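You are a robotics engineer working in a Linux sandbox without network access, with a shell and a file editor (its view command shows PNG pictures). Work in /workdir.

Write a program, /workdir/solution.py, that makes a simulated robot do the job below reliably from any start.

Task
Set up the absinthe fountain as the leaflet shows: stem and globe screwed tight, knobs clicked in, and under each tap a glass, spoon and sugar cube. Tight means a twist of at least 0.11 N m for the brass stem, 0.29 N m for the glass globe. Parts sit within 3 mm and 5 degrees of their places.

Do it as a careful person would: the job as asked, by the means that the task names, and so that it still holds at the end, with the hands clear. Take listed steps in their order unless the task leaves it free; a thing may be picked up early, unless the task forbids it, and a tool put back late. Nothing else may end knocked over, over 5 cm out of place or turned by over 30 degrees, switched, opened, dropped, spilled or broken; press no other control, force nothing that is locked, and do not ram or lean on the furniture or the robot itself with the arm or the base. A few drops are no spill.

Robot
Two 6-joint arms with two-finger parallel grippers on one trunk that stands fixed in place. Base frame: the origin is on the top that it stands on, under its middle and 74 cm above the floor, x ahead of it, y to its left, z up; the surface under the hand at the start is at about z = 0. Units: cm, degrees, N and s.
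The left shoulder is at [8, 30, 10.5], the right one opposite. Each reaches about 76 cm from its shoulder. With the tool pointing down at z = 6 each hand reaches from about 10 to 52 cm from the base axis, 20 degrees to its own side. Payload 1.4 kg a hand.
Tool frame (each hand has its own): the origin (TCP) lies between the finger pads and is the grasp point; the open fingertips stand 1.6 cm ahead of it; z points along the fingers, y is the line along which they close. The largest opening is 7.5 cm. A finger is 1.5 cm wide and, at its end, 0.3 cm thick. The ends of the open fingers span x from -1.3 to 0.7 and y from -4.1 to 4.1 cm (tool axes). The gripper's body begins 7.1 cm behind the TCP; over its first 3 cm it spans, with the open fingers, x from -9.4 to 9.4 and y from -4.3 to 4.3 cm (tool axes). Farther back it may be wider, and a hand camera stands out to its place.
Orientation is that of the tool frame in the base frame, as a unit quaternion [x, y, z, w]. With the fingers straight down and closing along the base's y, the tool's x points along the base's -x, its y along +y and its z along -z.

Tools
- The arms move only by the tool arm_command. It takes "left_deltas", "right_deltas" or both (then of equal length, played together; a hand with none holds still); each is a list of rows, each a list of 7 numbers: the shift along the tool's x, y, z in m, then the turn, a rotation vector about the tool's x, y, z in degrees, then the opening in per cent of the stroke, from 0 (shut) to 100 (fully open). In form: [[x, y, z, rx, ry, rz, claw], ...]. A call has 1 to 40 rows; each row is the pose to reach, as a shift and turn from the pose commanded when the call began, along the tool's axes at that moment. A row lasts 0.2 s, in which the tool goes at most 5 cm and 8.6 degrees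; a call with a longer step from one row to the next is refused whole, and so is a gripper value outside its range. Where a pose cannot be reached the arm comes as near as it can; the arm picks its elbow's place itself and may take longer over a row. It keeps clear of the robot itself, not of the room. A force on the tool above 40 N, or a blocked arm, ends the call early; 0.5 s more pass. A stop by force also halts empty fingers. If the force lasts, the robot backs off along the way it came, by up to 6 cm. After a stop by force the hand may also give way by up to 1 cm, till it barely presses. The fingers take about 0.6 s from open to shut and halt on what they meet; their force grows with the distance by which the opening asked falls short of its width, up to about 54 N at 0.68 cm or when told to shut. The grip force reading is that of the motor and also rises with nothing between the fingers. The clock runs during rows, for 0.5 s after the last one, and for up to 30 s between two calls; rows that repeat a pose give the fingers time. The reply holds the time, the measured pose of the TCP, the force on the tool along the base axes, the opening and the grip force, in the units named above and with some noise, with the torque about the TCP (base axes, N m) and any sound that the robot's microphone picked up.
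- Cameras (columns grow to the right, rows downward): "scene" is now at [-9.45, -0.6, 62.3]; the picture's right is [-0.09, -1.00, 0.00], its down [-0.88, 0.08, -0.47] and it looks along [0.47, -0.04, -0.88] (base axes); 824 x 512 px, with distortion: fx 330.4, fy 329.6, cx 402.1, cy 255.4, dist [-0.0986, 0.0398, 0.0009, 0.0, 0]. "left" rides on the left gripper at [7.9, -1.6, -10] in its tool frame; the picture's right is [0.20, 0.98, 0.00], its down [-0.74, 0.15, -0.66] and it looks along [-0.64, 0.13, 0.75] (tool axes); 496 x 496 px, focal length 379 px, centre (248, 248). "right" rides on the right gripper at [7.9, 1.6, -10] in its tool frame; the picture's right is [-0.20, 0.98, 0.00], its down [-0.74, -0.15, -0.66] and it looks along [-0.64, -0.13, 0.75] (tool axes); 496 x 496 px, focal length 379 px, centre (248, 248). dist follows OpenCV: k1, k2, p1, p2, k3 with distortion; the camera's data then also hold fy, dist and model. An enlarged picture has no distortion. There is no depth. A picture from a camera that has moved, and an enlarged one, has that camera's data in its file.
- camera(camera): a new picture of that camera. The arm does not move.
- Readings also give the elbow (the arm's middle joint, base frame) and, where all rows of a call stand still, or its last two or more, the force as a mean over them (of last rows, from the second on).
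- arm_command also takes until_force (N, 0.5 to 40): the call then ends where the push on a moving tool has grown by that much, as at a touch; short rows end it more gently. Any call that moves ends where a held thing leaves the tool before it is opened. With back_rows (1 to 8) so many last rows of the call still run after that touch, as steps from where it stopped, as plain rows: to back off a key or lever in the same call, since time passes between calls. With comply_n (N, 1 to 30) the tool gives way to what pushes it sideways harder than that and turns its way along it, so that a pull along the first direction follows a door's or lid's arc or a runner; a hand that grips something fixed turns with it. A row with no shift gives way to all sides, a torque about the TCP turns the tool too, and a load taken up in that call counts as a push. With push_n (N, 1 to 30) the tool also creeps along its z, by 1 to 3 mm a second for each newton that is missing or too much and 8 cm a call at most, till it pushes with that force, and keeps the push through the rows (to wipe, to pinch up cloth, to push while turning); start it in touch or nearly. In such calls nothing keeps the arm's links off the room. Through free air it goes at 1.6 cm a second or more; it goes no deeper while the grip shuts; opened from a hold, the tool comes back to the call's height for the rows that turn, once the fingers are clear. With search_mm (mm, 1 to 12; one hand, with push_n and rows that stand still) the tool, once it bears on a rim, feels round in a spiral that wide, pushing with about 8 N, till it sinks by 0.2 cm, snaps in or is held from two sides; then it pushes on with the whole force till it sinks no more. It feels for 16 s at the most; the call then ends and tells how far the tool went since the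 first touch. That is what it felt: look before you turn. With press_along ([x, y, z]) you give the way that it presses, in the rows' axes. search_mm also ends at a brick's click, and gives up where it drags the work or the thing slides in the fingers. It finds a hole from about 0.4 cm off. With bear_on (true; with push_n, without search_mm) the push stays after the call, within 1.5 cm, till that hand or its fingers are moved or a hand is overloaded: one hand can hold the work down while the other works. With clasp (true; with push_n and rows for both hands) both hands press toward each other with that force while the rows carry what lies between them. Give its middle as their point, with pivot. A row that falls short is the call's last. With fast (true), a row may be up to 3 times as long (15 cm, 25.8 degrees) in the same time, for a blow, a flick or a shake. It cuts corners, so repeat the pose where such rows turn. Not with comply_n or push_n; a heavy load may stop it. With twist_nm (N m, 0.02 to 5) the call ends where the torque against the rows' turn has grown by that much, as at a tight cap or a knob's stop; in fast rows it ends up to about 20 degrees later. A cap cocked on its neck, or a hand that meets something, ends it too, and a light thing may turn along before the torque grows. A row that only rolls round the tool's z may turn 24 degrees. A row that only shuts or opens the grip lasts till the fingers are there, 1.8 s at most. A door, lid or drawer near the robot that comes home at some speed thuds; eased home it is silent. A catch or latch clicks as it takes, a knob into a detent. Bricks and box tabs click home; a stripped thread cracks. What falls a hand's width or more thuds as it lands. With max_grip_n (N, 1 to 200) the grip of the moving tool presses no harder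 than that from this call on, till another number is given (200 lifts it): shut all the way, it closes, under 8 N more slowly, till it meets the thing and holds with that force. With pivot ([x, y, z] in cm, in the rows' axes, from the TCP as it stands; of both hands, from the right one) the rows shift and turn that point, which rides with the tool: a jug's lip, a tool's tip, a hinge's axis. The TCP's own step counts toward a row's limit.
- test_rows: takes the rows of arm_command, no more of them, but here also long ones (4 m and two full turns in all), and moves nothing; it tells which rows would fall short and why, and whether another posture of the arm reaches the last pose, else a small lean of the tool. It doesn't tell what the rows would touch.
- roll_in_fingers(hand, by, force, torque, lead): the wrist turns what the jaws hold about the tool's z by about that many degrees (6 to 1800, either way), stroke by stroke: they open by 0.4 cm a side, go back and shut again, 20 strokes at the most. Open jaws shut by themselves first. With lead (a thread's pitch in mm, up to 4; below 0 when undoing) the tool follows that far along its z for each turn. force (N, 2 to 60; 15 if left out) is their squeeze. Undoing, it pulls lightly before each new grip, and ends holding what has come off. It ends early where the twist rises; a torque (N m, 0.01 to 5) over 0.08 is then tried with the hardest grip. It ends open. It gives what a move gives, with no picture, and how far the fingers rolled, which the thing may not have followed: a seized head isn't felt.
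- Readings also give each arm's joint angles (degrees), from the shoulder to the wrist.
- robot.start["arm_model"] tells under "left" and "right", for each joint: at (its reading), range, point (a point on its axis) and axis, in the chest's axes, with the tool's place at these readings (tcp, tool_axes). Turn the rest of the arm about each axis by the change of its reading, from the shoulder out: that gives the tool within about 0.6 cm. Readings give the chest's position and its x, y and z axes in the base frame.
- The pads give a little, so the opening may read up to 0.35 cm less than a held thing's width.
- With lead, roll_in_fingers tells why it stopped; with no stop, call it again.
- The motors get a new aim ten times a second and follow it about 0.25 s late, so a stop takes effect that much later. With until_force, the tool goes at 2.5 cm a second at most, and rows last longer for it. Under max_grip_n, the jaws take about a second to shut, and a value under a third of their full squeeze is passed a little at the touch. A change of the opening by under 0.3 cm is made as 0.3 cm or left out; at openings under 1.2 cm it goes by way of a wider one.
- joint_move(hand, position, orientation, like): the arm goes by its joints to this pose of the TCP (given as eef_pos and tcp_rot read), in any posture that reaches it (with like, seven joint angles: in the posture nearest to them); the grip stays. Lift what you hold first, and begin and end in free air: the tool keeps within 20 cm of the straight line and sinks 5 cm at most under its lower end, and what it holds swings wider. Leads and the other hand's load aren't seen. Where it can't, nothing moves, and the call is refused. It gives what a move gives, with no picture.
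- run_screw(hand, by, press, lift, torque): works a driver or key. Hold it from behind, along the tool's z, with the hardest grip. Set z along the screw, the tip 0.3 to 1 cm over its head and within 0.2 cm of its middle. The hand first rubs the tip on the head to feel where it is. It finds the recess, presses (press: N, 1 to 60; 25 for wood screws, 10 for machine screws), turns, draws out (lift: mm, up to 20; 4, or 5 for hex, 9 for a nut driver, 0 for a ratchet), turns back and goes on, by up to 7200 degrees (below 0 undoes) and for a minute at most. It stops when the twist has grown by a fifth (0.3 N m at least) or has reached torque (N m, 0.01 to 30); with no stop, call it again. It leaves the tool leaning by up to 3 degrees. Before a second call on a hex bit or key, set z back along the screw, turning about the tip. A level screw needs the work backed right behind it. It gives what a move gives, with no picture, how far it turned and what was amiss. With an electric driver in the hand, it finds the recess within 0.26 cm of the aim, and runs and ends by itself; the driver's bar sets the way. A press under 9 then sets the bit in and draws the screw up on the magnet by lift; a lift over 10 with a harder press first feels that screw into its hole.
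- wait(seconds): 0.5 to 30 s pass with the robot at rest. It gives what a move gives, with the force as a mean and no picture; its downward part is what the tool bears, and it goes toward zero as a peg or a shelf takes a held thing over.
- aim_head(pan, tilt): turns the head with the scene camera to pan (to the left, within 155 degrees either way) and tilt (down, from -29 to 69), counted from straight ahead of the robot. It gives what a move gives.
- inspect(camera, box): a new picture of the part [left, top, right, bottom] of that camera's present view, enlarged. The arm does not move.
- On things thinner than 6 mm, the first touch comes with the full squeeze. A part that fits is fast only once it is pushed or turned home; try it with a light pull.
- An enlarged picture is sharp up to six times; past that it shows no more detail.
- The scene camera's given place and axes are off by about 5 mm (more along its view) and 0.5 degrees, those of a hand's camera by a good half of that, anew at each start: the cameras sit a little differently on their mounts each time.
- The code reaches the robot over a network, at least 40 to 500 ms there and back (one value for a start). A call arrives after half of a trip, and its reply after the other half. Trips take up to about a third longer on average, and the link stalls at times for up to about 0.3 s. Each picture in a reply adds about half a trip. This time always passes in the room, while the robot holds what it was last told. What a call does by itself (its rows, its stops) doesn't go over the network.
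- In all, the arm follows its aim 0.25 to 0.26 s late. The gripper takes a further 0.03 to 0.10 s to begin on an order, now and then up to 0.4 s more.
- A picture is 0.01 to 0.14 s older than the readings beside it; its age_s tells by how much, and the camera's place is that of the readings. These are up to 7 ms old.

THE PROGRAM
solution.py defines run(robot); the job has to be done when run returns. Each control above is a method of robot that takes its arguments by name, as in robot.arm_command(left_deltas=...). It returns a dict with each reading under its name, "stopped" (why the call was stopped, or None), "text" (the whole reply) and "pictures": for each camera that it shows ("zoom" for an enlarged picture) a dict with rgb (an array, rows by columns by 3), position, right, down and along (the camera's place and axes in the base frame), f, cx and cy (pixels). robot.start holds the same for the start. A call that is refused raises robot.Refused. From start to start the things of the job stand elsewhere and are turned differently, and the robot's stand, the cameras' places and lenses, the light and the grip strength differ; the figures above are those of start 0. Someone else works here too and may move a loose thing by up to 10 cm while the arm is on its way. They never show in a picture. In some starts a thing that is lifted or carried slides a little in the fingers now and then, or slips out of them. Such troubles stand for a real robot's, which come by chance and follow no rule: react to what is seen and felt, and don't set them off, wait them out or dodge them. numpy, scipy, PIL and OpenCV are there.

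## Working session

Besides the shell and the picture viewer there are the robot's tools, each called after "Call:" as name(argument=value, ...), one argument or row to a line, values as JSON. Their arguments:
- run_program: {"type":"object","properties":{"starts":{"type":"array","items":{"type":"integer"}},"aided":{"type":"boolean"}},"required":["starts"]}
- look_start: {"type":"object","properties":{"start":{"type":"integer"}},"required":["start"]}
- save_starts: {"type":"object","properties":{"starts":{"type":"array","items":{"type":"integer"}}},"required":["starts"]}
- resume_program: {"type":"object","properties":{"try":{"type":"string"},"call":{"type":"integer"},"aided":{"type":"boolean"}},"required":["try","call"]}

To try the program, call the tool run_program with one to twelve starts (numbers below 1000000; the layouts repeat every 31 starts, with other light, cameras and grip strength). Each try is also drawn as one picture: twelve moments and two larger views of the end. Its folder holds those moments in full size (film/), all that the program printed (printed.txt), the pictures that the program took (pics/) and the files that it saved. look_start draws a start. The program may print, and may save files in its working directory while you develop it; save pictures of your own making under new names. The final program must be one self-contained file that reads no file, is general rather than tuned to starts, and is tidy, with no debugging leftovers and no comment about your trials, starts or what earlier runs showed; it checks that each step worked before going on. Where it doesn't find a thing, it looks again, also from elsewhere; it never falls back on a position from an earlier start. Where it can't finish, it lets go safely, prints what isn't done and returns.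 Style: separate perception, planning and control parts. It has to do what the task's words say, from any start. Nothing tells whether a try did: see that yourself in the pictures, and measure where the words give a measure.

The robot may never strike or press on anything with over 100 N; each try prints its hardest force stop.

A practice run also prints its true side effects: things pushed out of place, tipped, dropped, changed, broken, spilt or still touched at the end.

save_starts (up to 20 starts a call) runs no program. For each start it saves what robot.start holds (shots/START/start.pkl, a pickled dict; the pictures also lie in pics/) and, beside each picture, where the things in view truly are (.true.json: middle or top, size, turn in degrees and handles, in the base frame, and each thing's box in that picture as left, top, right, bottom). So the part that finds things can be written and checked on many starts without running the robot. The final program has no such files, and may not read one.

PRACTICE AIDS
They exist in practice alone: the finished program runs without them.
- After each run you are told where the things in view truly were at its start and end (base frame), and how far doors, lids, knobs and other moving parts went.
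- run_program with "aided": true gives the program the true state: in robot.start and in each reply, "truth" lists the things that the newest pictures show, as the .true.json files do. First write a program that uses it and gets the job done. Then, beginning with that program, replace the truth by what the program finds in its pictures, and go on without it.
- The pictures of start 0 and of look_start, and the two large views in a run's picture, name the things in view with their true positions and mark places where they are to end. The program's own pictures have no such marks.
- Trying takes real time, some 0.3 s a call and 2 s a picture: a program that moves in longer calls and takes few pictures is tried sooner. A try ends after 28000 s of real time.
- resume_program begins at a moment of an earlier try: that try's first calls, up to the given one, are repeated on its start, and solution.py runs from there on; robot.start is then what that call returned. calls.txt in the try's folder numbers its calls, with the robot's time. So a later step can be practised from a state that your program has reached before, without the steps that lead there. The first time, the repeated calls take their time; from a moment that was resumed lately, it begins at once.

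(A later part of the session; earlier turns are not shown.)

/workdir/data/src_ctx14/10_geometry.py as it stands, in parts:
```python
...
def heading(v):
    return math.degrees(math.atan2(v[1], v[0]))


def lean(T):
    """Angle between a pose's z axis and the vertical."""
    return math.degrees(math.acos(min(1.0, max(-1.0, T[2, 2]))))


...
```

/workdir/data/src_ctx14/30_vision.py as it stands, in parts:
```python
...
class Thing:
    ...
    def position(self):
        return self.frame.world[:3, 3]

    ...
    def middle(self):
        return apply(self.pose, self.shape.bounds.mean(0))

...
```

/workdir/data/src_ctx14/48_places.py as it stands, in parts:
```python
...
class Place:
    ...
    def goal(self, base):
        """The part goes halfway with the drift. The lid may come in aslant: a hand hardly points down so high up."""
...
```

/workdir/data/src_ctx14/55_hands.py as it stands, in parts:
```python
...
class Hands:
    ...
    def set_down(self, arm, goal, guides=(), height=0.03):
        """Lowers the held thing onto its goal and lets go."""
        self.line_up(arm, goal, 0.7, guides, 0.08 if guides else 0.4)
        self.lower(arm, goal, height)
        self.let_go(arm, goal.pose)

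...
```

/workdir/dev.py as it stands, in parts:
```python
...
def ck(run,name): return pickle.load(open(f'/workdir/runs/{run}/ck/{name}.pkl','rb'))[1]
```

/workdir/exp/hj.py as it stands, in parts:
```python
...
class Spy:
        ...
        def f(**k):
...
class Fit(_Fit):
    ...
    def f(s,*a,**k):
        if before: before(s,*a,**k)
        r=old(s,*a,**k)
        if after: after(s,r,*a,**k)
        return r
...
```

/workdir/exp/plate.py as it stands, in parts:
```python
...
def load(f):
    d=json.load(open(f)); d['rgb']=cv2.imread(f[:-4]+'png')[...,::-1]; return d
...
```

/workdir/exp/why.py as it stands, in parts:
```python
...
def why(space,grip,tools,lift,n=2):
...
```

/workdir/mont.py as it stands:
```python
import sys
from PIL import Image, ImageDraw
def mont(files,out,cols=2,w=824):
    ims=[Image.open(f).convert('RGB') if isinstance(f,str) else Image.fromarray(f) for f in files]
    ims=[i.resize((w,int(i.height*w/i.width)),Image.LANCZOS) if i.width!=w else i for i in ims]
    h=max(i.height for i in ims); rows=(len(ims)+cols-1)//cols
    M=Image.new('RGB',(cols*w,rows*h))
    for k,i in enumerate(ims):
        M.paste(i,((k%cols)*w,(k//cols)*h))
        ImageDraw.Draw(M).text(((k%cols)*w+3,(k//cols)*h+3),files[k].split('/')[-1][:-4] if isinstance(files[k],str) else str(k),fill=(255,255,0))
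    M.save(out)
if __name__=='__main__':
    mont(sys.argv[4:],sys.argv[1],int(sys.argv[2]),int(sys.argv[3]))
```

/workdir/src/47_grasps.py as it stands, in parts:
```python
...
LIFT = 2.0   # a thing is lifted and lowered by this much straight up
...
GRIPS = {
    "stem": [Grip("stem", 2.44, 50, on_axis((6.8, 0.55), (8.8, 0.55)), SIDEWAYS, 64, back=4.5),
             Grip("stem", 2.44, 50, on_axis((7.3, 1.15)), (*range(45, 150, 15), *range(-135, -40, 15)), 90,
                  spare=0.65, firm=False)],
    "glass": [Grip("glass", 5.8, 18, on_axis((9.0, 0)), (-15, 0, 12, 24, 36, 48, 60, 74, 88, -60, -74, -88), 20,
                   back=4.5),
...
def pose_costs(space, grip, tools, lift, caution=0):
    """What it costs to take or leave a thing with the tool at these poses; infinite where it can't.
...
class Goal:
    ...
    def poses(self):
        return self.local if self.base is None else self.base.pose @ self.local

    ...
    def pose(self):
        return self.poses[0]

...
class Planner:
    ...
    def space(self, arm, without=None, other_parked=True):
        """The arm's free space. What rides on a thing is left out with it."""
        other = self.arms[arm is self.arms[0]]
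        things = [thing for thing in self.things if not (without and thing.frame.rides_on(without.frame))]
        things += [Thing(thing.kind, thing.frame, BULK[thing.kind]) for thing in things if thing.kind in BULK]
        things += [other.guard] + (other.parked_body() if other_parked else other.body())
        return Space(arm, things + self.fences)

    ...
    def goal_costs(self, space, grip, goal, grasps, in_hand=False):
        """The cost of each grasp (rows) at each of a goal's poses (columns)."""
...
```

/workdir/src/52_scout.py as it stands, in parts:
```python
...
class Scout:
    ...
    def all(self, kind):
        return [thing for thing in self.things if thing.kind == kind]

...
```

View /tmp/t.png

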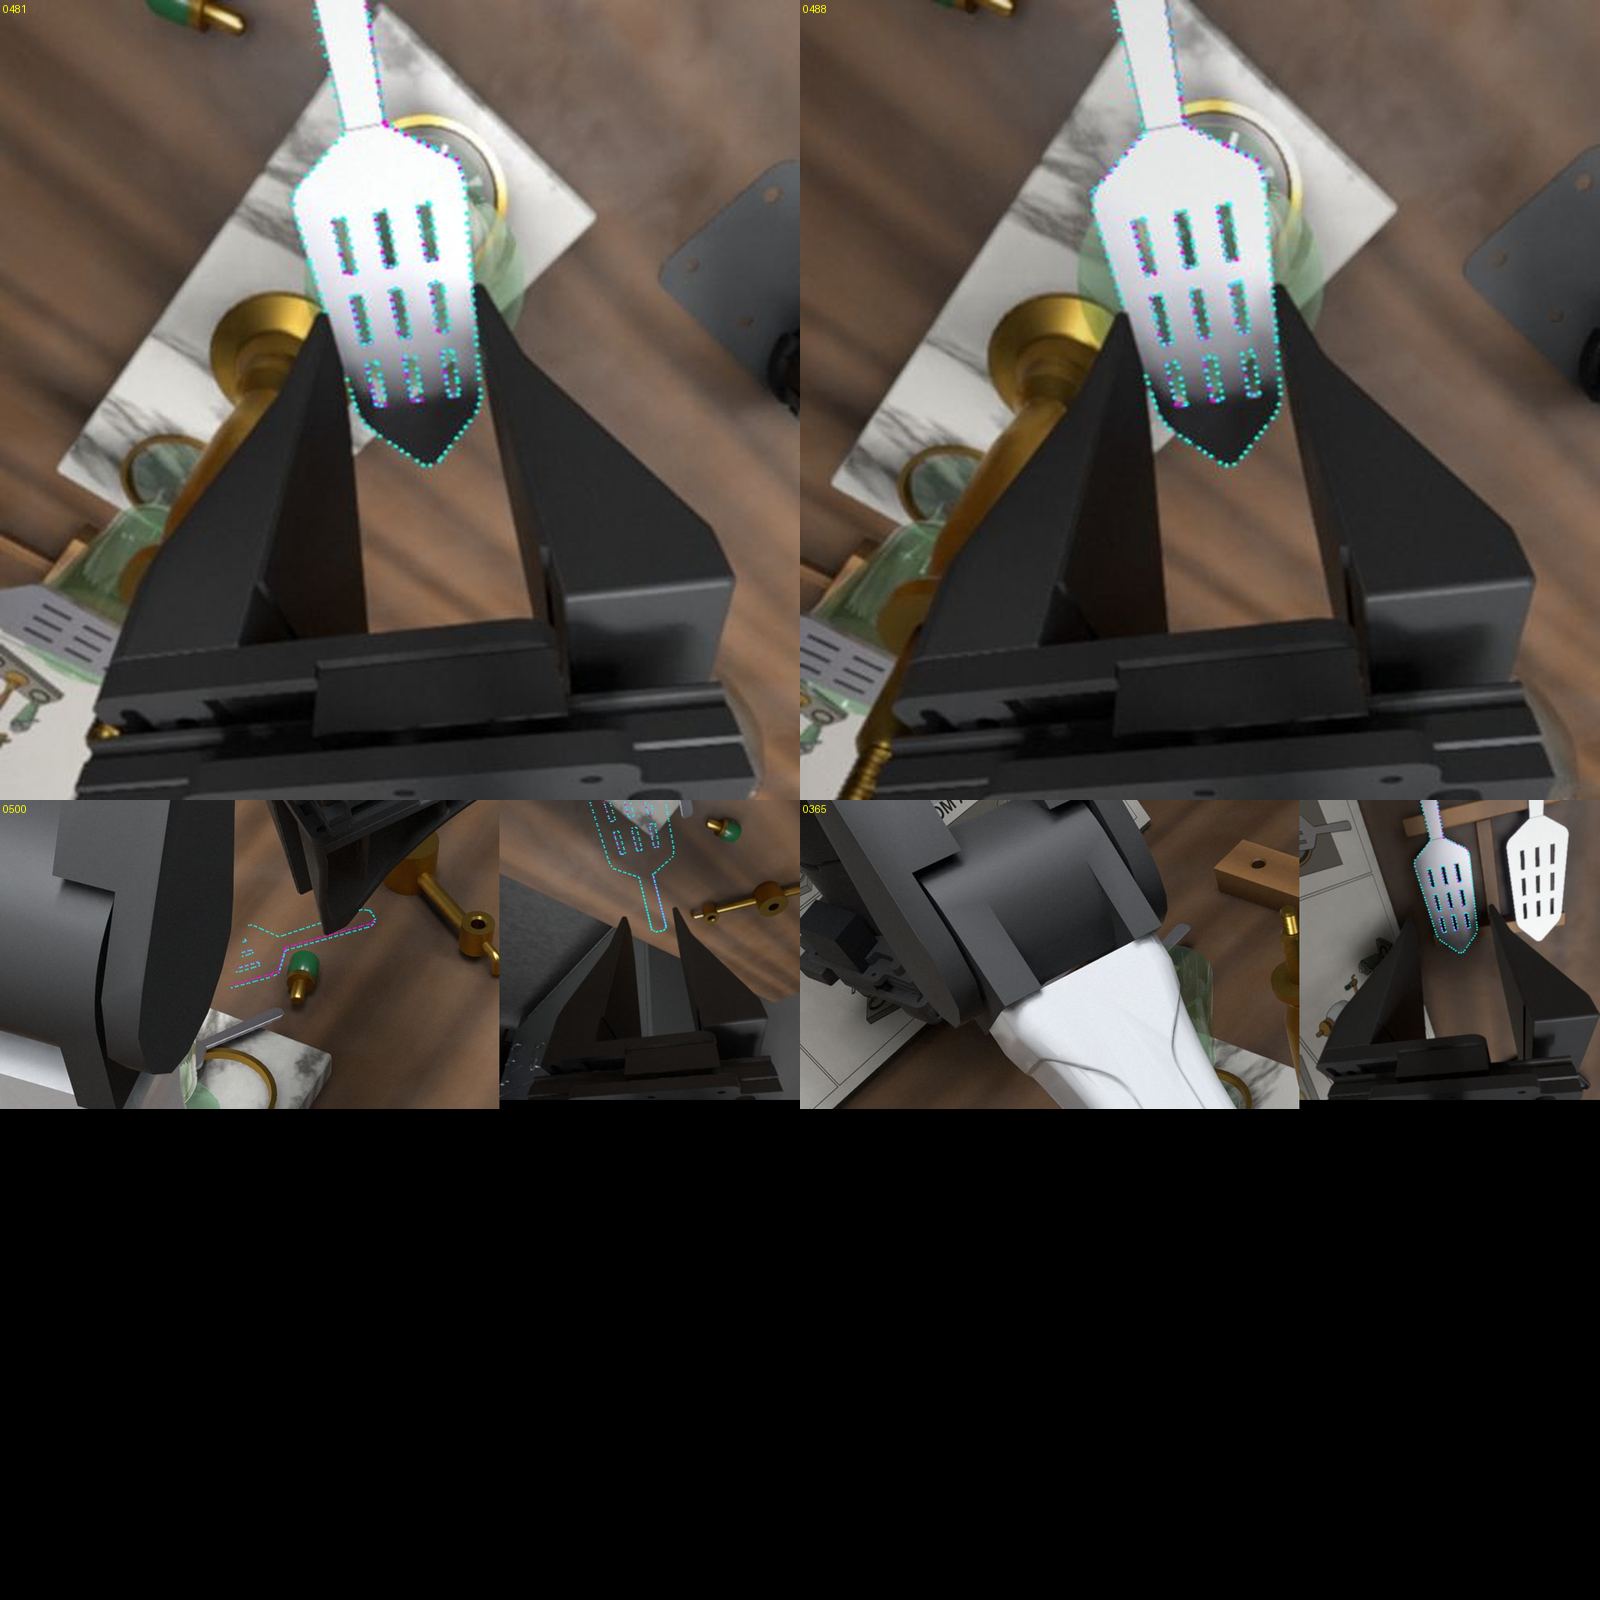

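```bash
cd /workdir && cat runs/061_start104/pics/497_zoom.json | head -c 700; echo; cat > /tmp/pn.py <<'E'
import sys,os
run=sys.argv[1]; calls=[l.split() for l in open(f'runs/{run}/calls.txt') if l[0].isdigit()]
pics=sorted((int(f.split('_')[0]),f) for f in os.listdir(f'runs/{run}/pics') if f.endswith('png'))
print(len(pics),sum(c[3]=='inspect' for c in calls),sum(c[3]=='camera' for c in calls),sum(c[3]=='aim_head' for c in calls),pics[:14]); print([c[3] for c in calls[:14]])
E
python /tmp/pn.py 061_start104
```

```text
{"position": [-14.05, -7.15, 63.17], "right": [-0.9649, -0.2625, 0.0], "down": [-0.215, 0.7903, -0.5737], "along": [0.1506, -0.5536, -0.819], "f": 386.2, "cx": 401.8, "cy": 255.6, "age_s": 0.019}
763 469 291 55 [(0, '000_left.png'), (0, '000_right.png'), (0, '000_scene.png'), (8, '008_scene.png'), (9, '009_zoom.png'), (11, '011_scene.png'), (12, '012_zoom.png'), (14, '014_scene.png'), (15, '015_zoom.png'), (16, '016_zoom.png'), (18, '018_zoom.png'), (19, '019_zoom.png'), (20, '020_zoom.png'), (21, '021_zoom.png')]
['arm_command', 'arm_command', 'arm_command', 'arm_command', 'aim_head', 'camera', 'inspect', 'aim_head', 'camera', 'inspect', 'aim_head', 'camera', 'inspect', 'inspect']
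```

```bash
cd /workdir && cat > pn.py <<'E'
"""pn.py RUN from to: the picture files of these calls"""
import sys,os
run=sys.argv[1]; calls=[l.split() for l in open(f'runs/{run}/calls.txt') if l[0].isdigit()]
pics=sorted((int(f.split('_')[0]),f) for f in os.listdir(f'runs/{run}/pics') if f.endswith('png') and not f.startswith('000'))
for c,p in zip([c for c in calls if c[3] in('inspect','camera')],pics):
    if int(sys.argv[2])<=int(c[0])<=int(sys.argv[3]): print(f'runs/{run}/pics/{p[1]}')
E
python pn.py 061_start104 487 502; python mont.py /tmp/t.png 3 600 $(python pn.py 061_start104 487 502)
```

```text
runs/061_start104/pics/532_zoom.png
runs/061_start104/pics/534_right.png
runs/061_start104/pics/542_zoom.png
runs/061_start104/pics/543_zoom.png
runs/061_start104/pics/545_zoom.png
runs/061_start104/pics/546_right.png
runs/061_start104/pics/547_zoom.png
runs/061_start104/pics/548_zoom.png
```

View /tmp/t.png

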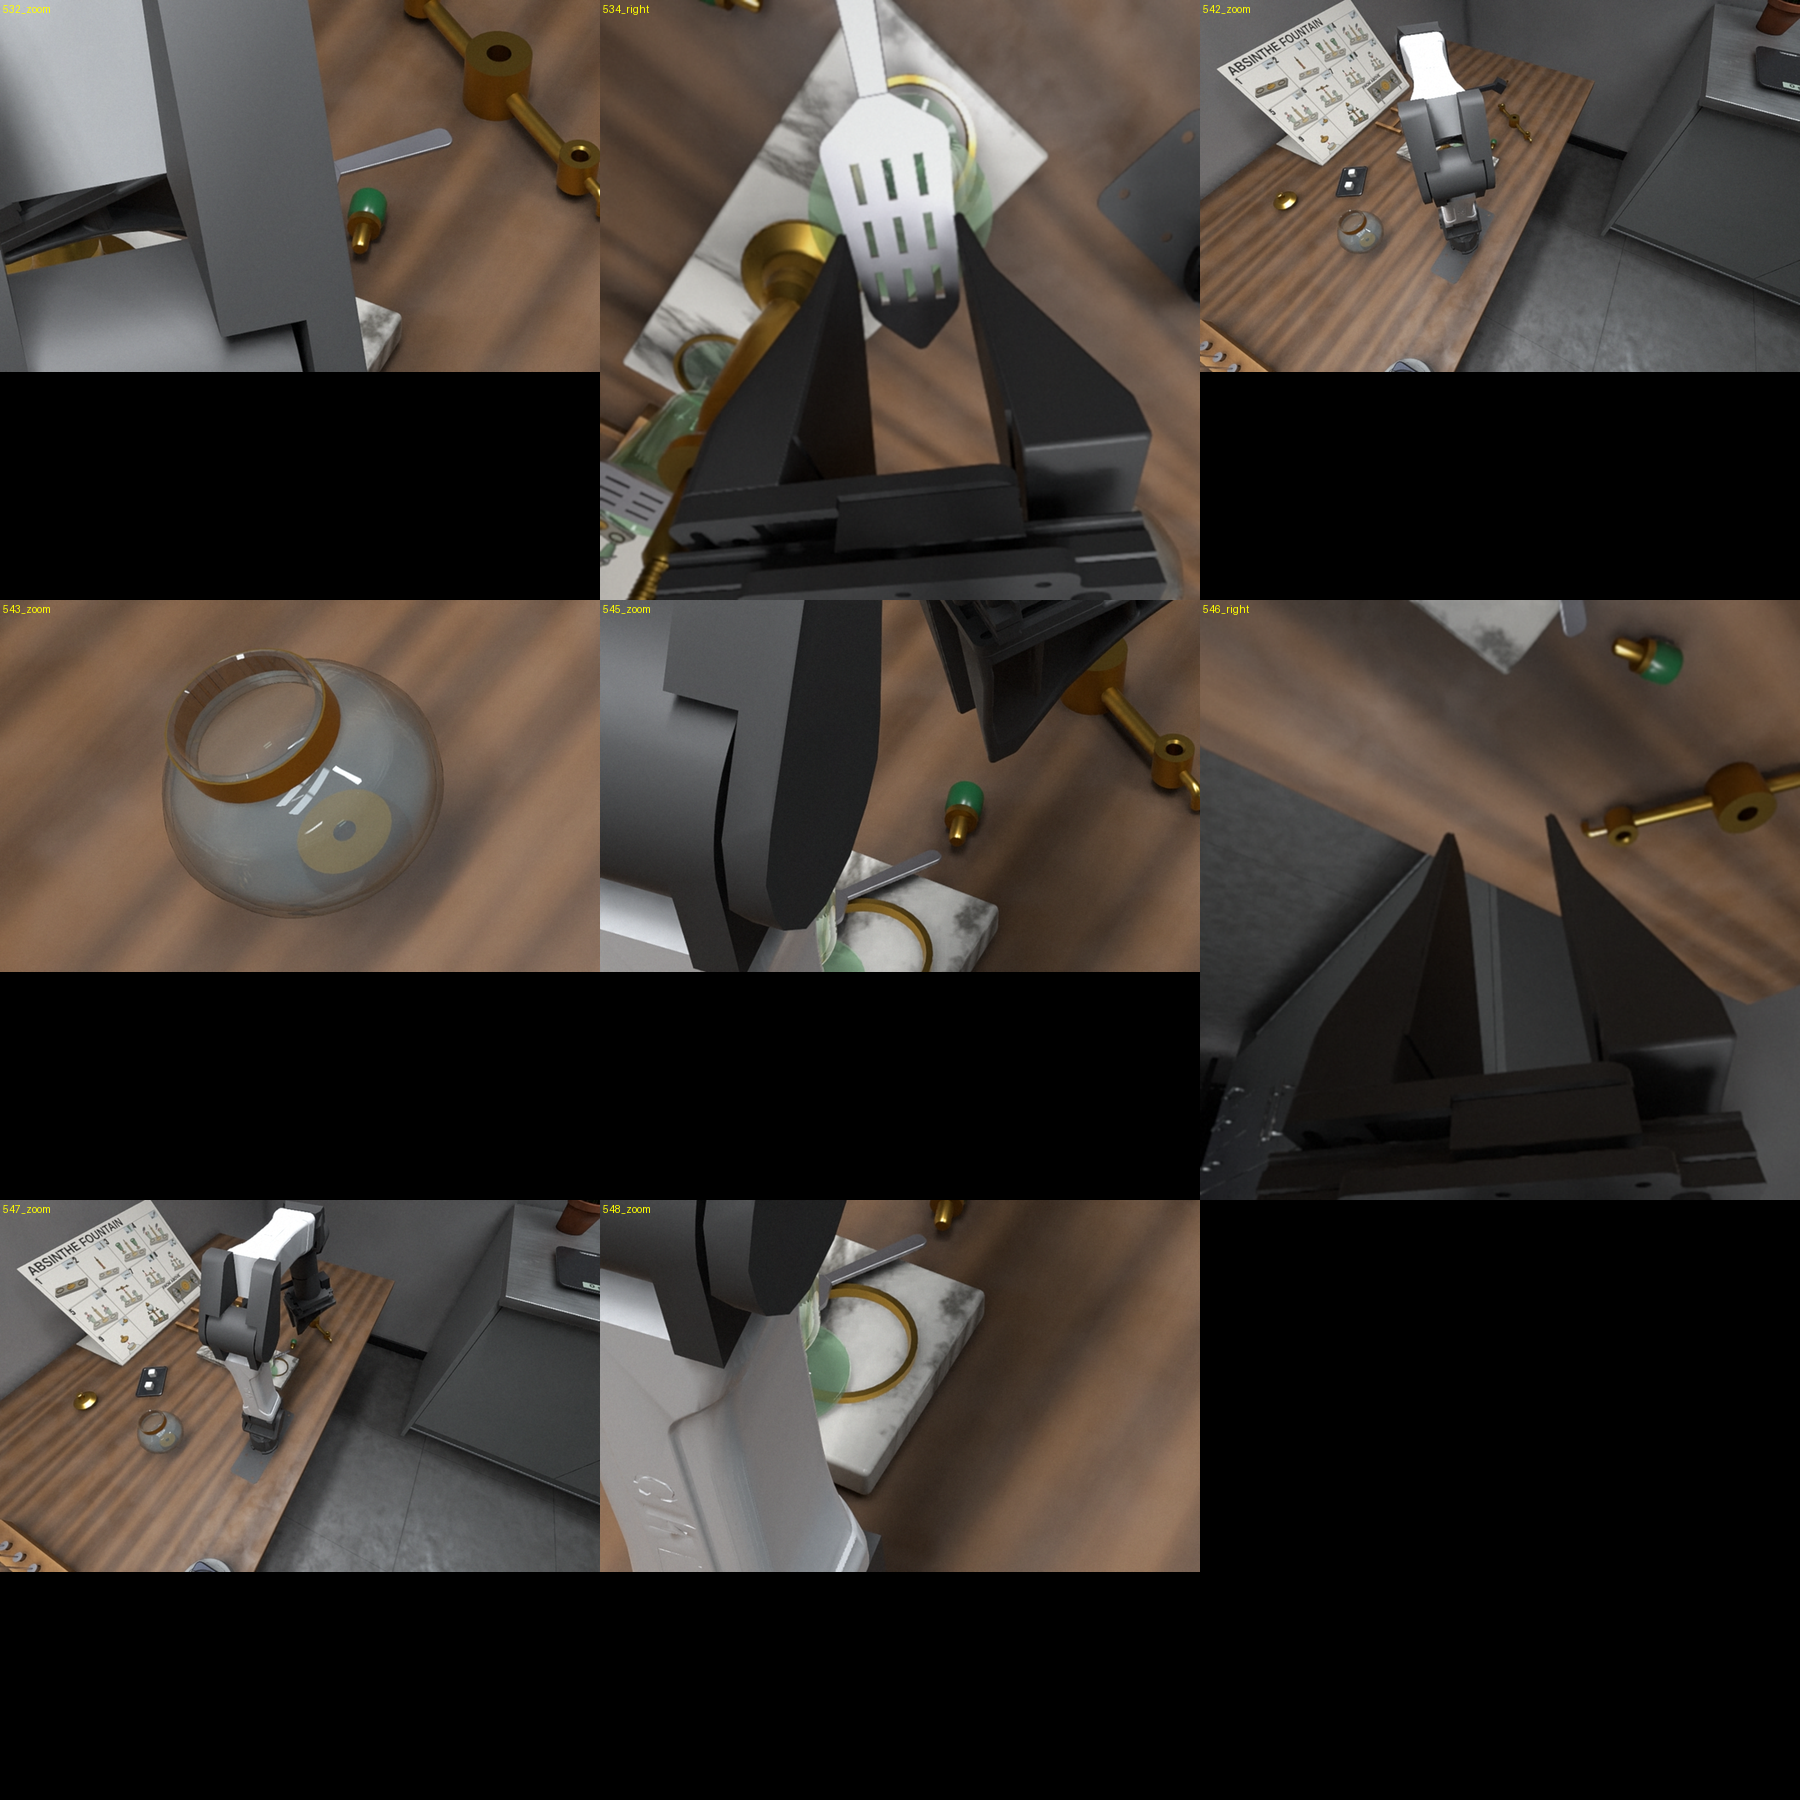

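```bash
cd /workdir && cat exp/world.py; cat py; ls exp | tr '\n' ' '; ls -d runs/*start11 runs/*start42 runs/*start73; for r in runs/*start11; do grep -E "take spoon|set_down.*12.2|carry.*12.2" $r/log.txt | cut -c1-120; done
```

```text
from dev import *
KIND.update({'small wooden block':'block','spoon rest':'rest','sugar dish':'dish','pick block':'pick block'})
class FakeRig:
    def __init__(s):
        s.arms=[Arm('left',1),Arm('right',-1)]; s.head_pose=shift(-9,0,62)
        for a in s.arms:
            a.q=PARKED.copy(); a.reading=a.as_read(a.q); a.width=7.5; a.frame.reset(a.present())
    def other(s,a): return s.arms[a is s.arms[0]]
def world(s):
    truth=pickle.load(open(f'/workdir/data/survey{s}.pkl','rb'))[0]; things=[]
    for t in truth:
        k=KIND.get(t['name']); c=np.array(t['centre'])
        if k is None: continue
        if k in('stem','knob'): T=shift(*c)@rot_z(t['yaw'])@rot_y(t['tilt'])@shift(0,0,-t['size'][2]/2)
        else: T=shift(c[0],c[1],t['foot_top_z'][0])@rot_z(t['yaw'])@shift(0,2.38*(k=='spoon'),0)
        th=Thing(k,Frame()); stand(th,T,.1,1); things.append(th)
    b=[t.position[1] for t in things if t.kind=='block']
    things.append(Thing('leaflet',Frame(shift(53,(b[0] if b else -71.5)+22.5,0))))
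    return things
def goals(base,flip=0):
    R=rot_z(flip); top=BOSS_TOP+STEM_COLLAR
    g=[('stem',shift(0,0,STUD_TOP),6,shift(0,0,BOSS_TOP))]
    for x in(-1,1): g.append(('glass',shift(x*RING_X,0,SLAB_TOP),0,None))
    for x in(-1,1): g.append(('spoon',R@shift(x*RING_X,0,SLAB_TOP+GLASS_HEIGHT),0,None))
    for x in(-1,1): g.append(('cube',shift(x*RING_X,0,SLAB_TOP+GLASS_HEIGHT+.2),0,None))
    g.append(('crossarm',shift(0,0,top),0,None))
    for x in(-1,1): g.append(('knob',shift(x*SOCKET_X,0,top+SOCKET_TOP-KNOB_PIN),0,None))
    g.append(('globe',shift(0,0,BOSS_TOP+STEM_TOP),4,shift(0,0,top+3)))
    g.append(('lid',shift(0,0,top+3+GLOBE_HEIGHT-LID_PLUG),0,None))
    return g
top=BOSS_TOP+STEM_COLLAR
def goals(flip=0):
    g=[('stem',shift(0,0,4.35),2.3)]
    for x in(-1,1): g.append(('glass',shift(x*RING_X,0,SLAB_TOP),2))
    for x in(-1,1): g.append(('spoon',shift(x*RING_X,0,SLAB_TOP+GLASS_HEIGHT)@rot_z(flip),1.5))
    for x in(-1,1): g.append(('cube',shift(x*RING_X,0,SLAB_TOP+GLASS_HEIGHT+.2),1.5))
    g.append(('crossarm',shift(0,0,top),5.3))
    for x in(-1,1): g.append(('knob',shift(x*SOCKET_X,0,top+SOCKET_TOP-KNOB_PIN),2.6))
    g.append(('globe',shift(0,0,top+3.3),2))
    g.append(('lid',shift(0,0,top+3+GLOBE_HEIGHT-LID_PLUG),2))
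    return g
def why(space,grip,tools,lift,n=3):
    arm=space.arm; rows=[]; sh=tools.shape[:2]; tools=tools.reshape(-1,4,4); st=[(0,0,grip.opening),(0,lift,grip.width),(grip.back,0,grip.opening)]
    qs=[arm.solve(shift(0,0,u)@tools@shift(0,0,-b)) for b,u,w in st]
    room=np.min([np.minimum(arm.room(q),80-np.abs(np.nan_to_num(q[:,4]))) for q in qs],0)
    ok=np.flatnonzero(room>1.6)
    if not len(ok): i=room.argmax(); print('    ',arm.name,'ik only: room %.1f'%room[i],divmod(i,sh[1]),[q[i].round() for q in qs]); return
    g=np.array([space.clearance(q[ok],s[2]) for q,s in zip(qs,st)])
    for k in np.argsort(-g.min(0))[:n]:
        i=ok[k]; j=g[:,k].argmin(); fr=[(Space(arm,[t]).clearance(qs[j][i],st[j][2])[0],t.kind) for t in space.things]; own=Space(arm,[]).clearance(qs[j][i],st[j][2])[0]
        print('    ',arm.name,divmod(int(i),sh[1]),'room %.1f'%room[i],g[:,k],qs[j][i].round(),'own %.2f'%own,[(round(a,1),b) for a,b in fr if a<own-1e-3 and a<.6])
def table_of(things):
    pts=np.array([t.position[:2] for t in things if t.kind in GRIPS or t.kind in('base','block','rest','dish')]); h=ConvexHull(pts).equations
    g=np.array(list(itertools.product(np.arange(14,52,4.),np.arange(-100,100,4.))))
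    return g[(g@h[:,:2].T+h[:,2]).max(1)<3]
def goal_of(base,kind,P,lift):
    t=TURNS[kind]
    if kind=='lid': return Goal([P@shift(0,0,2.8*np.sin(np.radians(l)))@t@rot_y(-l) for l in(0,6,12)],base,lift,np.repeat([0,2,5],36))
    return Goal(P@t,base,lift)
#!/bin/bash
PYTHONPATH=$PYTHONPATH:/workdir:/workdir/exp exec python "$@"
body.py c1.py c2.py c3.py c4.py c5.py c6.py cb.py cb2.py cb3.py d1.py d2.py drop.py e1.py e10.py e11.py e12.py e13.py e14.py e15.py e16.py e17.py e18.py e19.py e2.py e3.py e4.py e5.py e6.py e7.py e8.py e9.py ed.py f1.py f2.py f3.py f4.py f5.py f6.py feas1.py feas2.py feas3.py feas4.py feas5.py g1.py g2.py g3.py gd.py gd2.py gd3.py gd4.py gd5.py gd6.py gl.py gw1.py gw2.py gw3.py gw4.py h1.py harness.py hj.py k25.py k26.py m1.py m2.py m3.py ov.py plate.py rc1.py rev.py rv.py rv2.py sag.py shapefit.py smp.py stop.py sv.py sw.py sweep.py t1.py t2.py t3.py t4.py t5.py t6.py v2.py v3.py v4.py v5.py w1.py w2.py why.py world.py runs/011_start11
runs/039_start11
runs/040_start11
runs/047_start11
runs/049_start11
[265] take spoon[ 49.8 -57.5   1.7] right tilt 33 at [ 0.  -6.5  0.8]
[278] carry right goal[ 33.1 -50.1  12.2]
[305] take spoon[ 44.  -57.6   1.7] right tilt 24 at [ 0.  -6.6  0.8]
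[318] carry right goal[ 13.5 -50.   12.2]
[311] take spoon[ 49.8 -57.6   1.7] right tilt 33 at [ 0.  -6.5  0.8]
[323] carry right goal[ 33.  -50.2  12.2]
[336] take spoon[ 44.  -57.7   1.7] right tilt 24 at [ 0.  -6.6  0.8]
[349] carry right goal[ 13.4 -50.1  12.2]ls: cannot access 'runs/*start42': No such file or directory
ls: cannot access 'runs/*start73': No such file or directory
grep: runs/011_start11/log.txt: No such file or directory
grep: runs/039_start11/log.txt: No such file or directory
grep: runs/040_start11/log.txt: No such file or directory
```

```bash
cd /workdir && for r in runs/0[4-6]*; do [ -f $r/log.txt ] && awk -v r=$r '/take spoon/{t=t" T("$0")"} END{}' $r/log.txt; n=$(grep -c "set_down.* 12.2\]" $r/log.txt 2>/dev/null); [ "$n" != "0" ] && [ -n "$n" ] && { echo $r; grep -E "take spoon|set_down.*12.2|SETBACK.*spoon" $r/log.txt | cut -c1-90; }; done 2>/dev/null | head -90
```

```text
runs/042_start1
[269] take spoon[ 40.1 -19.8   1.7] right tilt 33 at [-0.  -7.3  0.8]
[293] SETBACK the spoon is not seen in the hand
[297] set_down right goal[24.1  7.3 12.2]
[299] SETBACK the spoon is not seen in the hand
[305] SETBACK the spoon is not seen in the hand
[311] SETBACK the spoon is not seen in the hand
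[344] take spoon[ 45.7 -21.3   1.7] right tilt 33 at [-0.  -7.3  0.8]
[354] SETBACK no way was found to bring the spoon to its place
[357] SETBACK no way was found to bring the spoon to its place
[360] SETBACK no way was found to bring the spoon to its place
[363] SETBACK no way was found to bring the spoon to its place
[366] SETBACK no way was found to bring the spoon to its place
[369] SETBACK no way was found to bring the spoon to its place
[371] SETBACK no way was found to bring the spoon to its place
[373] SETBACK no way was found to bring the spoon to its place
runs/042_start5
[224] take spoon[48.8 13.   1.7] left tilt 24 at [ 0.  -6.6  0.8]
[255] take spoon[43.  12.5  1.7] left tilt 12 at [ 0.  -6.7  0.9]
[418] take spoon[32.  13.9 12.3] left tilt 12 at [ 0.  -6.7  0.9] 0.60 
[429] set_down left goal[31.  14.6 12.2]  0.10
runs/047_start10
[265] take spoon[43.3 -9.8  1.7] right tilt 24 at [-0.  -7.2  0.8]
[311] SETBACK the spoon is not quite in its place
[312] take spoon[29.  11.8 12.3] left tilt 24 at [-0.  -7.2  0.8] 0.60 
[321] set_down left goal[31.3 12.1 12.2]  0.10
[340] take spoon[ 49.1 -10.    1.7] right tilt 12 at [-0.  -7.1  0.9]
runs/047_start8
[261] take spoon[43.6  1.4  1.7] right tilt 24 at [-0.  -7.2  0.8]
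[275] set_down right goal[33.4  1.1 12.2]
[289] take spoon[31.   1.  12.3] left tilt 12 at [-0.  -7.1  0.9]
[322] take spoon[49.5  1.4  1.7] right tilt 24 at [-0.  -7.2  0.8]
runs/049_start14
[308] take spoon[44.3 -5.8  1.7] right tilt 42 at [-0.  -7.4  0.7]
[345] take spoon[50.1 -5.5  1.7] right tilt 24 at [-0.  -7.2  0.8]
[384] SETBACK the spoon is not quite in its place
[385] take spoon[30.9 -5.5 12.3] left tilt 12 at [-0.  -7.1  0.9] 0.60 
[398] set_down left goal[33.4 -5.4 12.2]  0.10
runs/049_start3
[227] take spoon[ 43.2 -18.2   1.7] right tilt 24 at [ 0.  -6.6  0.8]
[279] take spoon[ 49.1 -17.8   1.7] right tilt 12 at [ 0.  -6.7  0.9]
[316] take spoon[35.4  3.6 12.3] left tilt 24 at [ 0.  -6.6  0.8] 0.60 
[327] set_down left goal[32.9  3.6 12.2]  0.10
runs/050_start6
[236] take spoon[44.  10.1  1.7] left tilt 12 at [ 0.  -6.7  0.9]
[266] take spoon[49.8  9.4  1.7] left tilt 24 at [ 0.  -6.6  0.8]
[723] take spoon[31.1  7.8 12.3] left tilt 12 at [ 0.  -6.7  0.9] 0.60 
[736] set_down left goal[29.   7.9 12.2]  0.10
runs/052_start1
[364] take spoon[ 40.2 -19.8   1.7] right tilt 0 at [ 0.  -6.9  0.9]
[380] SETBACK the spoon is not where it was
[394] take spoon[ 37.9 -14.3   0.1] right tilt 12 at [ 0.  -6.5  1.8]
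[406] set_down right goal[ 22.7 -12.3  12.2]
[421] take spoon[ 25.  -11.6  12.3] right tilt 33 at [ 0.  -6.5  0.8]
[455] take spoon[ 45.8 -21.3   1.7] right tilt 12 at [ 0.  -6.7  0.9]
[471] SETBACK the spoon is not where it was
[484] take spoon[ 43.7 -17.5   1.7] right tilt 12 at [ 0.  -6.5  1.8]
runs/054_start20
[272] take spoon[ 48.7 -10.7   1.7] right tilt 12 at [-0.  -7.1  0.9]
[298] take spoon[43.2 -8.7  1.7] right tilt 24 at [-0.  -7.2  0.8]
[311] set_down right goal[27.3 12.8 12.2]
[329] take spoon[25.1 11.9 12.3] left tilt 24 at [-0.  -7.2  0.8]
runs/056_start25
[341] take spoon[ 34.8 -10.    1.7] right tilt 24 at [ 0.  -6.6  0.8]
[399] take spoon[40.2 -7.9  1.7] right tilt 33 at [ 0.  -6.5  0.8]
[438] SETBACK the spoon is not quite in its place
[439] take spoon[32.9 10.5 12.3] right tilt 33 at [ 0.  -6.5  0.8] 0.60 
[448] set_down right goal[32.3  8.4 12.2]  0.10
[666] take spoon[32.6 18.6  0.1] left tilt 0 at [ 0.  -6.9  1.8]
[680] take spoon[32.7 18.6  0.1] left tilt 12 at [-0.  -7.3  1.8]
runs/058_start55
[273] take spoon[48.7 15.5  1.7] left tilt 0 at [-0.  -6.9  0.9]
[303] take spoon[42.9 15.1  1.7] right tilt 42 at [-0.  -7.4  0.7]
[934] take spoon[29.2 12.1 12.3] right tilt 24 at [-0.  -7.2  0.8] 0.60 
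[947] set_down right goal[31.8 12.  12.2]  0.10
runs/060_start94
[291] take spoon[ 41.2 -18.2   1.7] right tilt 0 at [ 0.  -6.9  0.9]
[303] set_down right goal[ 23.6 -10.9  12.2]
[318] take spoon[ 25.8 -11.9  12.3] right tilt 33 at [ 0.  -6.5  0.8]
[360] take spoon[ 46.9 -19.6   1.7] right tilt 12 at [ 0.  -6.7  0.9]
runs/061_start100
[250] take spoon[ 42.6 -26.8   1.7] right tilt 12 at [-0.  -7.1  0.9]
[281] take spoon[ 48.3 -27.9   1.7] right tilt 12 at [-0.  -7.1  0.9]
[321] SETBACK the spoon is not quite in its place
[322] take spoon[29.8 -8.6 12.3] left tilt 24 at [-0.  -7.2  0.8] 0.60 
[335] set_down left goal[32.4 -8.7 12.2]  0.10
[365] SETBACK the spoon is not quite in its place
[366] take spoon[30.7 -9.1 12.2] left tilt 24 at [-0.  -7.2  0.8] 0.60 
runs/061_start101
[301] take spoon[43.   2.5  1.7] right tilt 24 at [-0.  -7.2  0.8]
```

```bash
cd /workdir && cat dev.py | head -40; cat exp/why.py | head -30; ls runs/061_start104/ck | tr '\n' ' '
```

```text
"""development helpers: load the sources into one namespace"""
import glob, pickle, time, os, sys
import numpy as np
np.set_printoptions(precision=2,suppress=True,linewidth=200)
for _f in sorted(glob.glob('/workdir/src/[0-9]*.py')):
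    exec(compile(open(_f).read(),_f,'exec'),globals())
from PIL import Image
from mont import mont
KIND={'marble base':'base','brass stem':'stem','brass crossarm':'crossarm','green tap knob':'knob','absinthe glass':'glass','glass globe':'globe','brass lid':'lid','slotted spoon':'spoon','sugar cube':'cube'}
def draw(view,things,others=(),scale=1,color=None):
    im=cv2.resize(view.rgb,None,fx=scale,fy=scale,interpolation=cv2.INTER_CUBIC)
    for th in things:
        t=Trace(view,th,list(others)+list(things),400)
        if not len(t): continue
        for p,r in zip(view.project(t.points())[0]*scale-.5,t.rim):
            cv2.circle(im,(int(p[0]*16),int(p[1]*16)),12,color or ((0,255,255) if r else (255,0,255)),-1,cv2.LINE_AA,4)
    return im
def true_pose(t):
    k=KIND[t['name']]; c=np.array(t['centre'],float)
    if k in('stem','knob'): return None
    T=shift(c[0],c[1],c[2]-t['size'][2]/2 if t['foot_top_z'][0]>.2 else 0)@rot_z(t['yaw'])
    return T@shift(0,2.38,0) if k=='spoon' else T
import types; _m=types.ModuleType('sol'); sys.modules['sol']=_m
for _n,_v in list(globals().items()):
    if isinstance(_v,type): setattr(_m,_v.__name__,_v)
def crash(run,name='crash'): return pickle.load(open(f'/workdir/runs/{run}/{name}.pkl','rb'))[1]
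def ck(run,name): return pickle.load(open(f'/workdir/runs/{run}/ck/{name}.pkl','rb'))[1]
from dev import *
def why(space,grip,tools,lift,n=2):
    arm=space.arm; sh=tools.shape[:2]; tools=tools.reshape(-1,4,4); st=[(0,0,grip.opening),(0,lift,grip.width),(grip.back,0,grip.opening),(grip.back/2,0,grip.opening),(0,lift/2,grip.width)]
    qs=[arm.solve(shift(0,0,u)@tools@shift(0,0,-b)) for b,u,w in st]
    room=np.min([np.minimum(joint_room(q),81-np.abs(np.nan_to_num(q[:,4]))) for q in qs],0)
    ok=np.flatnonzero(room>1.6)
    if not len(ok): i=room.argmax(); print('    ',arm.name,'ik only: room %.1f'%room[i],divmod(int(i),sh[1]),[q[i].round() for q in qs[:3]]); return
    g=np.array([space.clearance(q[ok],s[2]) for q,s in zip(qs,st)])
    for k in np.argsort(-g.min(0))[:n]:
        i=ok[k]; j=g[:,k].argmin(); fr=[(Space(arm,[t]).clearance(qs[j][i],st[j][2])[0],t.kind) for t in space.things]; own=Space(arm,[]).clearance(qs[j][i],st[j][2])[0]
        print('    ',arm.name,divmod(int(i),sh[1]),'room %.1f'%room[i],g[:,k],qs[j][i].round(),'own %.2f'%own,[(round(float(a),1),b) for a,b in fr if a<own-1e-3 and a<.6])
def why_held(J):
    arm=[a for a in J.rig.arms if a.held][0]; th=arm.held; print(th.kind,'grasp',inverse(th.frame.pose)[:3,3],lean(inverse(th.frame.pose)),'lean',lean(th.pose))
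    for p in J.places:
        if p.kind==th.kind and not p.thing:
            g=p.goal(J.base); why(J.planner.space(arm,th),arm.grip,g.poses@inverse(th.frame.pose)[None,None],g.lift)
if __name__=='__main__':
    why_held(ck(sys.argv[1],sys.argv[2]))
0004.pkl 0257.pkl 0300.pkl 0328.pkl 0373x.pkl 0375.pkl 0416.pkl 0429x.pkl 0431.pkl 0475x.pkl 0478.pkl 0500.pkl 0500x.pkl 0574.pkl 0574x.pkl 0635.pkl 0635x.pkl 0700.pkl 0700x.pkl 0770.pkl 0770x.pkl 0840.pkl 0840x.pkl 0902.pkl 0902x.pkl 0963.pkl 0963x.pkl 1034.pkl 1034x.pkl 1101.pkl 1101x.pkl 1161.pkl 1161x.pkl 1231.pkl 1231x.pkl 1298x.pkl 
```

```bash
cd /workdir && cat > exp/s1.py <<'E'
from why import *
for run,c in (('061_start104','0328'),('049_start11',None)):
    if c is None: continue
    J=ck(run,c); print([ (t.kind,t.middle.round(1)) for t in J.things]); arm=J.rig.arms[1]; print(arm.error)
    for sp in J.scout.all('spoon'):
        print('spoon',sp.middle,heading(sp.pose[:3,1])); g=GRIPS['spoon'][0]; space=J.planner.space(arm,sp)
        print(pose_costs(space,g,sp.pose@g.poses,LIFT).ravel()); print([ (round(180-lean(p)),round(heading(p[:3,0]))) for p in g.poses[:,0]])
        why(space,g,sp.pose@g.poses,LIFT,5)
        for p in J.places:
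            if p.kind=='spoon':
                print(' place',(J.base.pose@p.pose)[:3,3],heading((J.base.pose@p.pose)[:3,1]),J.planner.goal_costs(space,g,p.goal(J.base),g.poses[:,0]).ravel())
E
./py exp/s1.py
```

```text
[('base', array([ 22.6, -49.5,   2.7])), ('leaflet', array([ 72.8, -74.9,  13.2])), ('pick block', array([33.5, 11.9,  2.6])), ('dish', array([ 42.1, -30.8,   0.4])), ('globe', array([ 26. , -18.7,   5.6])), ('glass', array([ 12.9, -49.4,   7.2])), ('glass', array([ 32.5, -49.6,   7.1])), ('stem', array([ 22.6, -49.5,  12.1])), ('lid', array([ 53.3, -18. ,   1.9])), ('spoon', array([ 49. , -57.1,   1.7])), ('spoon', array([ 43.2, -57.1,   1.7])), ('cube', array([ 41.1, -29. ,   1.2])), ('cube', array([ 43.4, -32.7,   1.2])), ('rest', array([ 46.1, -55.8,   0.8])), ('leaflet', array([74.4, 59.6, 13.3])), ('stand', array([28.8, 35.3,  1.6])), ('block', array([ 39.2, -72. ,   1. ])), ('knob', array([ 13.2, -60.6,   0.9])), ('knob', array([ 24. , -90.9,   0.9])), ('crossarm', array([ 11.2, -71.9,   1.9]))]
[ 1.09 -0.59  0.01 -0.04  0.85  0.09  0.35 -0.53  0.24  1.34  0.12 -2.15]
spoon [ 49.05 -57.08   1.7 ] 90.25198300310575
[inf inf inf inf inf inf inf inf inf inf inf inf inf inf inf]
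[(36, 90), (24, -90), (24, 90), (12, -90), (12, 90), (0, -90), (0, 90), (12, -90), (12, 90), (24, -90), (24, 90), (33, -90), (33, 90), (42, -90), (42, 90)]
     right (14, 0) room 36.2 [-0.76 -0.76  0.12 -0.32 -0.76] [-28.  46.  64.  47.  36.  54.] own 2.70 [(-0.8, 'leaflet')]
     right (12, 0) room 23.1 [-2.49 -2.69 -1.75 -2.26 -2.69] [-31.  51.  51.  59.  28.  54.] own 2.71 [(-2.7, 'leaflet')]
 place [ 12.81 -49.39  12.18] -90.41598561286094 [ inf  inf  inf  inf  inf  inf  inf 2.85  inf 3.57  inf  inf  inf  inf  inf]
 place [ 32.41 -49.53  12.17] -90.41598561286094 [2.54  inf 2.5   inf 2.62 3.51 3.23 2.7   inf 2.53  inf 2.53  inf 2.62  inf]
spoon [ 43.22 -57.14   1.7 ] 90.25046548902893
[ inf  inf  inf  inf  inf  inf  inf  inf 3.28  inf  inf  inf 2.81  inf 3.25]
[(36, 90), (24, -90), (24, 90), (12, -90), (12, 90), (0, -90), (0, 90), (12, -90), (12, 90), (24, -90), (24, 90), (33, -90), (33, 90), (42, -90), (42, 90)]
     right (8, 0) room 13.5 [0.66 1.28 1.71 0.78 0.91] [-41.  53.  50.  69.   9.  48.] own 0.81 []
     right (12, 0) room 41.5 [0.51 1.65 1.19 0.54 1.03] [-35.  38.  79.  43.  26.  50.] own 0.71 [(0.5, 'rest')]
     right (10, 0) room 30.5 [0.48 0.48 1.02 0.63 0.48] [-38.  42.  65.  58.  19.  50.] own 2.74 [(0.5, 'leaflet')]
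     right (14, 0) room 45.7 [0.36 1.75 0.95 0.39 1.04] [-32.  34.  89.  32.  34.  50.] own 0.70 [(0.4, 'rest')]
 place [ 12.81 -49.39  12.18] -90.41598561286094 [ inf  inf  inf  inf  inf  inf  inf 2.85  inf 3.57  inf  inf  inf  inf  inf]
 place [ 32.41 -49.53  12.17] -90.41598561286094 [2.54  inf 2.5   inf 2.62 3.51 3.23 2.7   inf 2.53  inf 2.53  inf 2.62  inf]
```

```bash
cd /workdir && grep -n "cand leaflet" runs/061_start104/log.txt | head -20; cat > exp/s2.py <<'E'
from dev import *
import glob
for run in sorted(glob.glob('/workdir/runs/0[56]*'))[-45:]:
    cs=sorted(glob.glob(run+'/ck/0[0-9][0-9][0-9].pkl'))
    if len(cs)<2: continue
    try: J=pickle.load(open(cs[1],'rb'))[1]
    except Exception as e: print(run,e); continue
    print(run[-12:],[(t.position[:2].round(1).tolist(),round(heading(t.pose[:3,0])),round(float(J.scout.scores[t]),2)) for t in J.scout.all('leaflet')],[t.position[:2].round(1).tolist() for t in J.scout.all('block')])
E
./py exp/s2.py; python mont.py /tmp/t.png 2 824 $(python pn.py 061_start104 10 45 | head -8)
```

```text
4:[13]    cand leaflet 0.57 [ 63.6 -52.2  13.3]
5:[13]    cand leaflet 0.59 [ 72.8 -74.9  13.2]
6:[13]    cand leaflet 0.47 [ 65.8 -70.5  13.2]
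7:[13]    cand leaflet 0.57 [ 63.6 -52.1  13.3]
8:[13]    cand leaflet 0.00 [ 75.  -75.8  13.2]
9:[13]    cand leaflet 0.44 [ 65.8 -70.5  13.2]
10:[13]    cand leaflet 0.00 [ 58.8 -64.6  13.3]
11:[13]    cand leaflet 0.00 [ 63.8 -37.5  13.3]
49:[28]    cand leaflet 0.00 [ 63.9 -37.4  13.3]
68:[37]    cand leaflet 0.31 [63.  35.3 13.3]
69:[37]    cand leaflet 0.55 [74.4 59.6 13.3]
70:[37]    cand leaflet 0.45 [65.8 54.5 13.3]
71:[37]    cand leaflet 0.38 [66.1 39.9 13.3]
72:[37]    cand leaflet 0.31 [63.  35.3 13.3]
73:[37]    cand leaflet 0.55 [74.4 59.6 13.3]
74:[37]    cand leaflet 0.45 [65.8 54.5 13.3]
75:[37]    cand leaflet 0.38 [66.1 39.9 13.3]
s/051_start0 [([55.1, -9.0], -1, 0.61)] [[40.7, -31.5]]
s/051_start1 [([54.8, -14.2], -1, 0.61)] [[39.8, -32.4]]
s/051_start2 [([55.2, 10.7], 1, 0.61)] [[40.4, -11.6]]
s/051_start5 [([53.7, 18.1], 1, 0.59)] [[40.7, -1.7]]
s/051_start8 [([54.8, 7.9], -2, 0.61)] [[41.2, -11.9]]
s/051_start9 [([54.7, -7.8], -2, 0.6)] [[40.6, -21.6]]
s/052_start0 [([55.1, -8.9], -1, 0.61)] [[40.7, -31.5]]
s/052_start1 [([54.8, -14.2], -1, 0.61)] [[39.8, -32.4]]
s/052_start2 [([55.2, 10.7], 1, 0.6)] [[40.4, -11.6]]
s/052_start5 [([53.7, 18.1], 1, 0.59)] [[40.7, -1.7]]
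/054_start16 [([53.5, -18.7], -1, 0.6)] [[40.3, -41.3]]
/054_start17 [([54.9, -23.0], 0, 0.64), ([70.5, 93.0], -52, 0.6)] [[40.8, -50.9]]
/054_start18 [([51.1, -4.1], 3, 0.6)] [[35.8, -26.7]]
/054_start19 [([54.3, -9.0], -2, 0.62), ([50.6, 64.4], -1, 0.51)] [[40.6, -41.3]]
/054_start20 [([55.1, 3.3], 0, 0.62), ([70.4, 77.0], 124, 0.48)] [[40.2, -21.8]]
/054_start21 [([56.2, -20.9], 1, 0.69), ([51.7, 65.6], 0, 0.62)] [[41.8, -41.7]]
/056_start22 [([55.5, -0.9], 0, 0.63)] [[40.3, -25.5]]
/056_start23 [([54.5, -17.5], -1, 0.64), ([50.7, 64.6], 0, 0.54)] [[40.6, -41.1]]
/056_start24 [([55.0, 18.4], 3, 0.6)] [[41.0, -2.5]]
/056_start25 [([55.2, 3.5], 0, 0.59)] [[40.7, -21.3]]
/056_start26 [([54.9, 0.5], 0, 0.6)] [[40.7, -31.3]]
/056_start48 [([55.5, -23.6], 0, 0.63), ([71.7, 93.1], -52, 0.63)] [[41.2, -51.6]]
/058_start23 [([54.5, -17.5], -1, 0.63), ([50.7, 64.6], 0, 0.56)] [[40.6, -41.0]]
/058_start25 [([55.2, 3.5], 0, 0.59)] [[40.8, -21.3]]
/058_start26 [([54.9, 0.5], 0, 0.59)] [[40.7, -31.3]]
/058_start55 [([54.8, 19.3], 4, 0.61)] [[41.0, -1.9]]
/059_start27 [([54.2, -2.5], -1, 0.55)] [[40.5, -27.5]]
/059_start28 [([55.2, -5.2], 4, 0.62), ([51.1, 75.6], 0, 0.54)] [[41.7, -31.2]]
/059_start29 [([54.8, -6.7], 1, 0.63)] [[40.6, -30.5]]
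/059_start30 [([53.3, -3.2], 1, 0.59)] [[40.2, -31.3]]
/060_start93 [([54.3, -8.5], -1, 0.51)] [[29.1, 51.8]]
/060_start94 [([55.8, -12.3], 0, 0.63)] [[41.0, -30.8]]
/060_start95 [([55.2, 9.5], 0, 0.61)] [[40.4, -12.7]]
/060_start96 [([55.3, -6.4], -2, 0.64)] [[41.1, -31.0]]
/060_start97 [([55.7, -9.0], 0, 0.61)] [[41.0, -31.7]]
/060_start98 [([53.1, 18.1], 1, 0.59)] [[40.3, -1.7]]
061_start100 [([54.3, -17.2], 0, 0.63), ([51.1, 64.7], -1, 0.52)] [[40.0, -41.5]]
061_start101 [([54.1, 9.0], -2, 0.6)] [[40.5, -10.8]]
061_start102 [([54.1, -7.1], -1, 0.61)] [[40.2, -21.0]]
061_start103 [([53.1, -0.2], -1, 0.61)] [[40.1, -21.3]]
061_start104 [([67.5, -82.9], 57, 0.59), ([69.4, 67.9], -59, 0.55)] [[39.2, -72.0]]
/061_start99 [([55.1, 21.2], 0, 0.58)] [[41.3, -2.3]]
```

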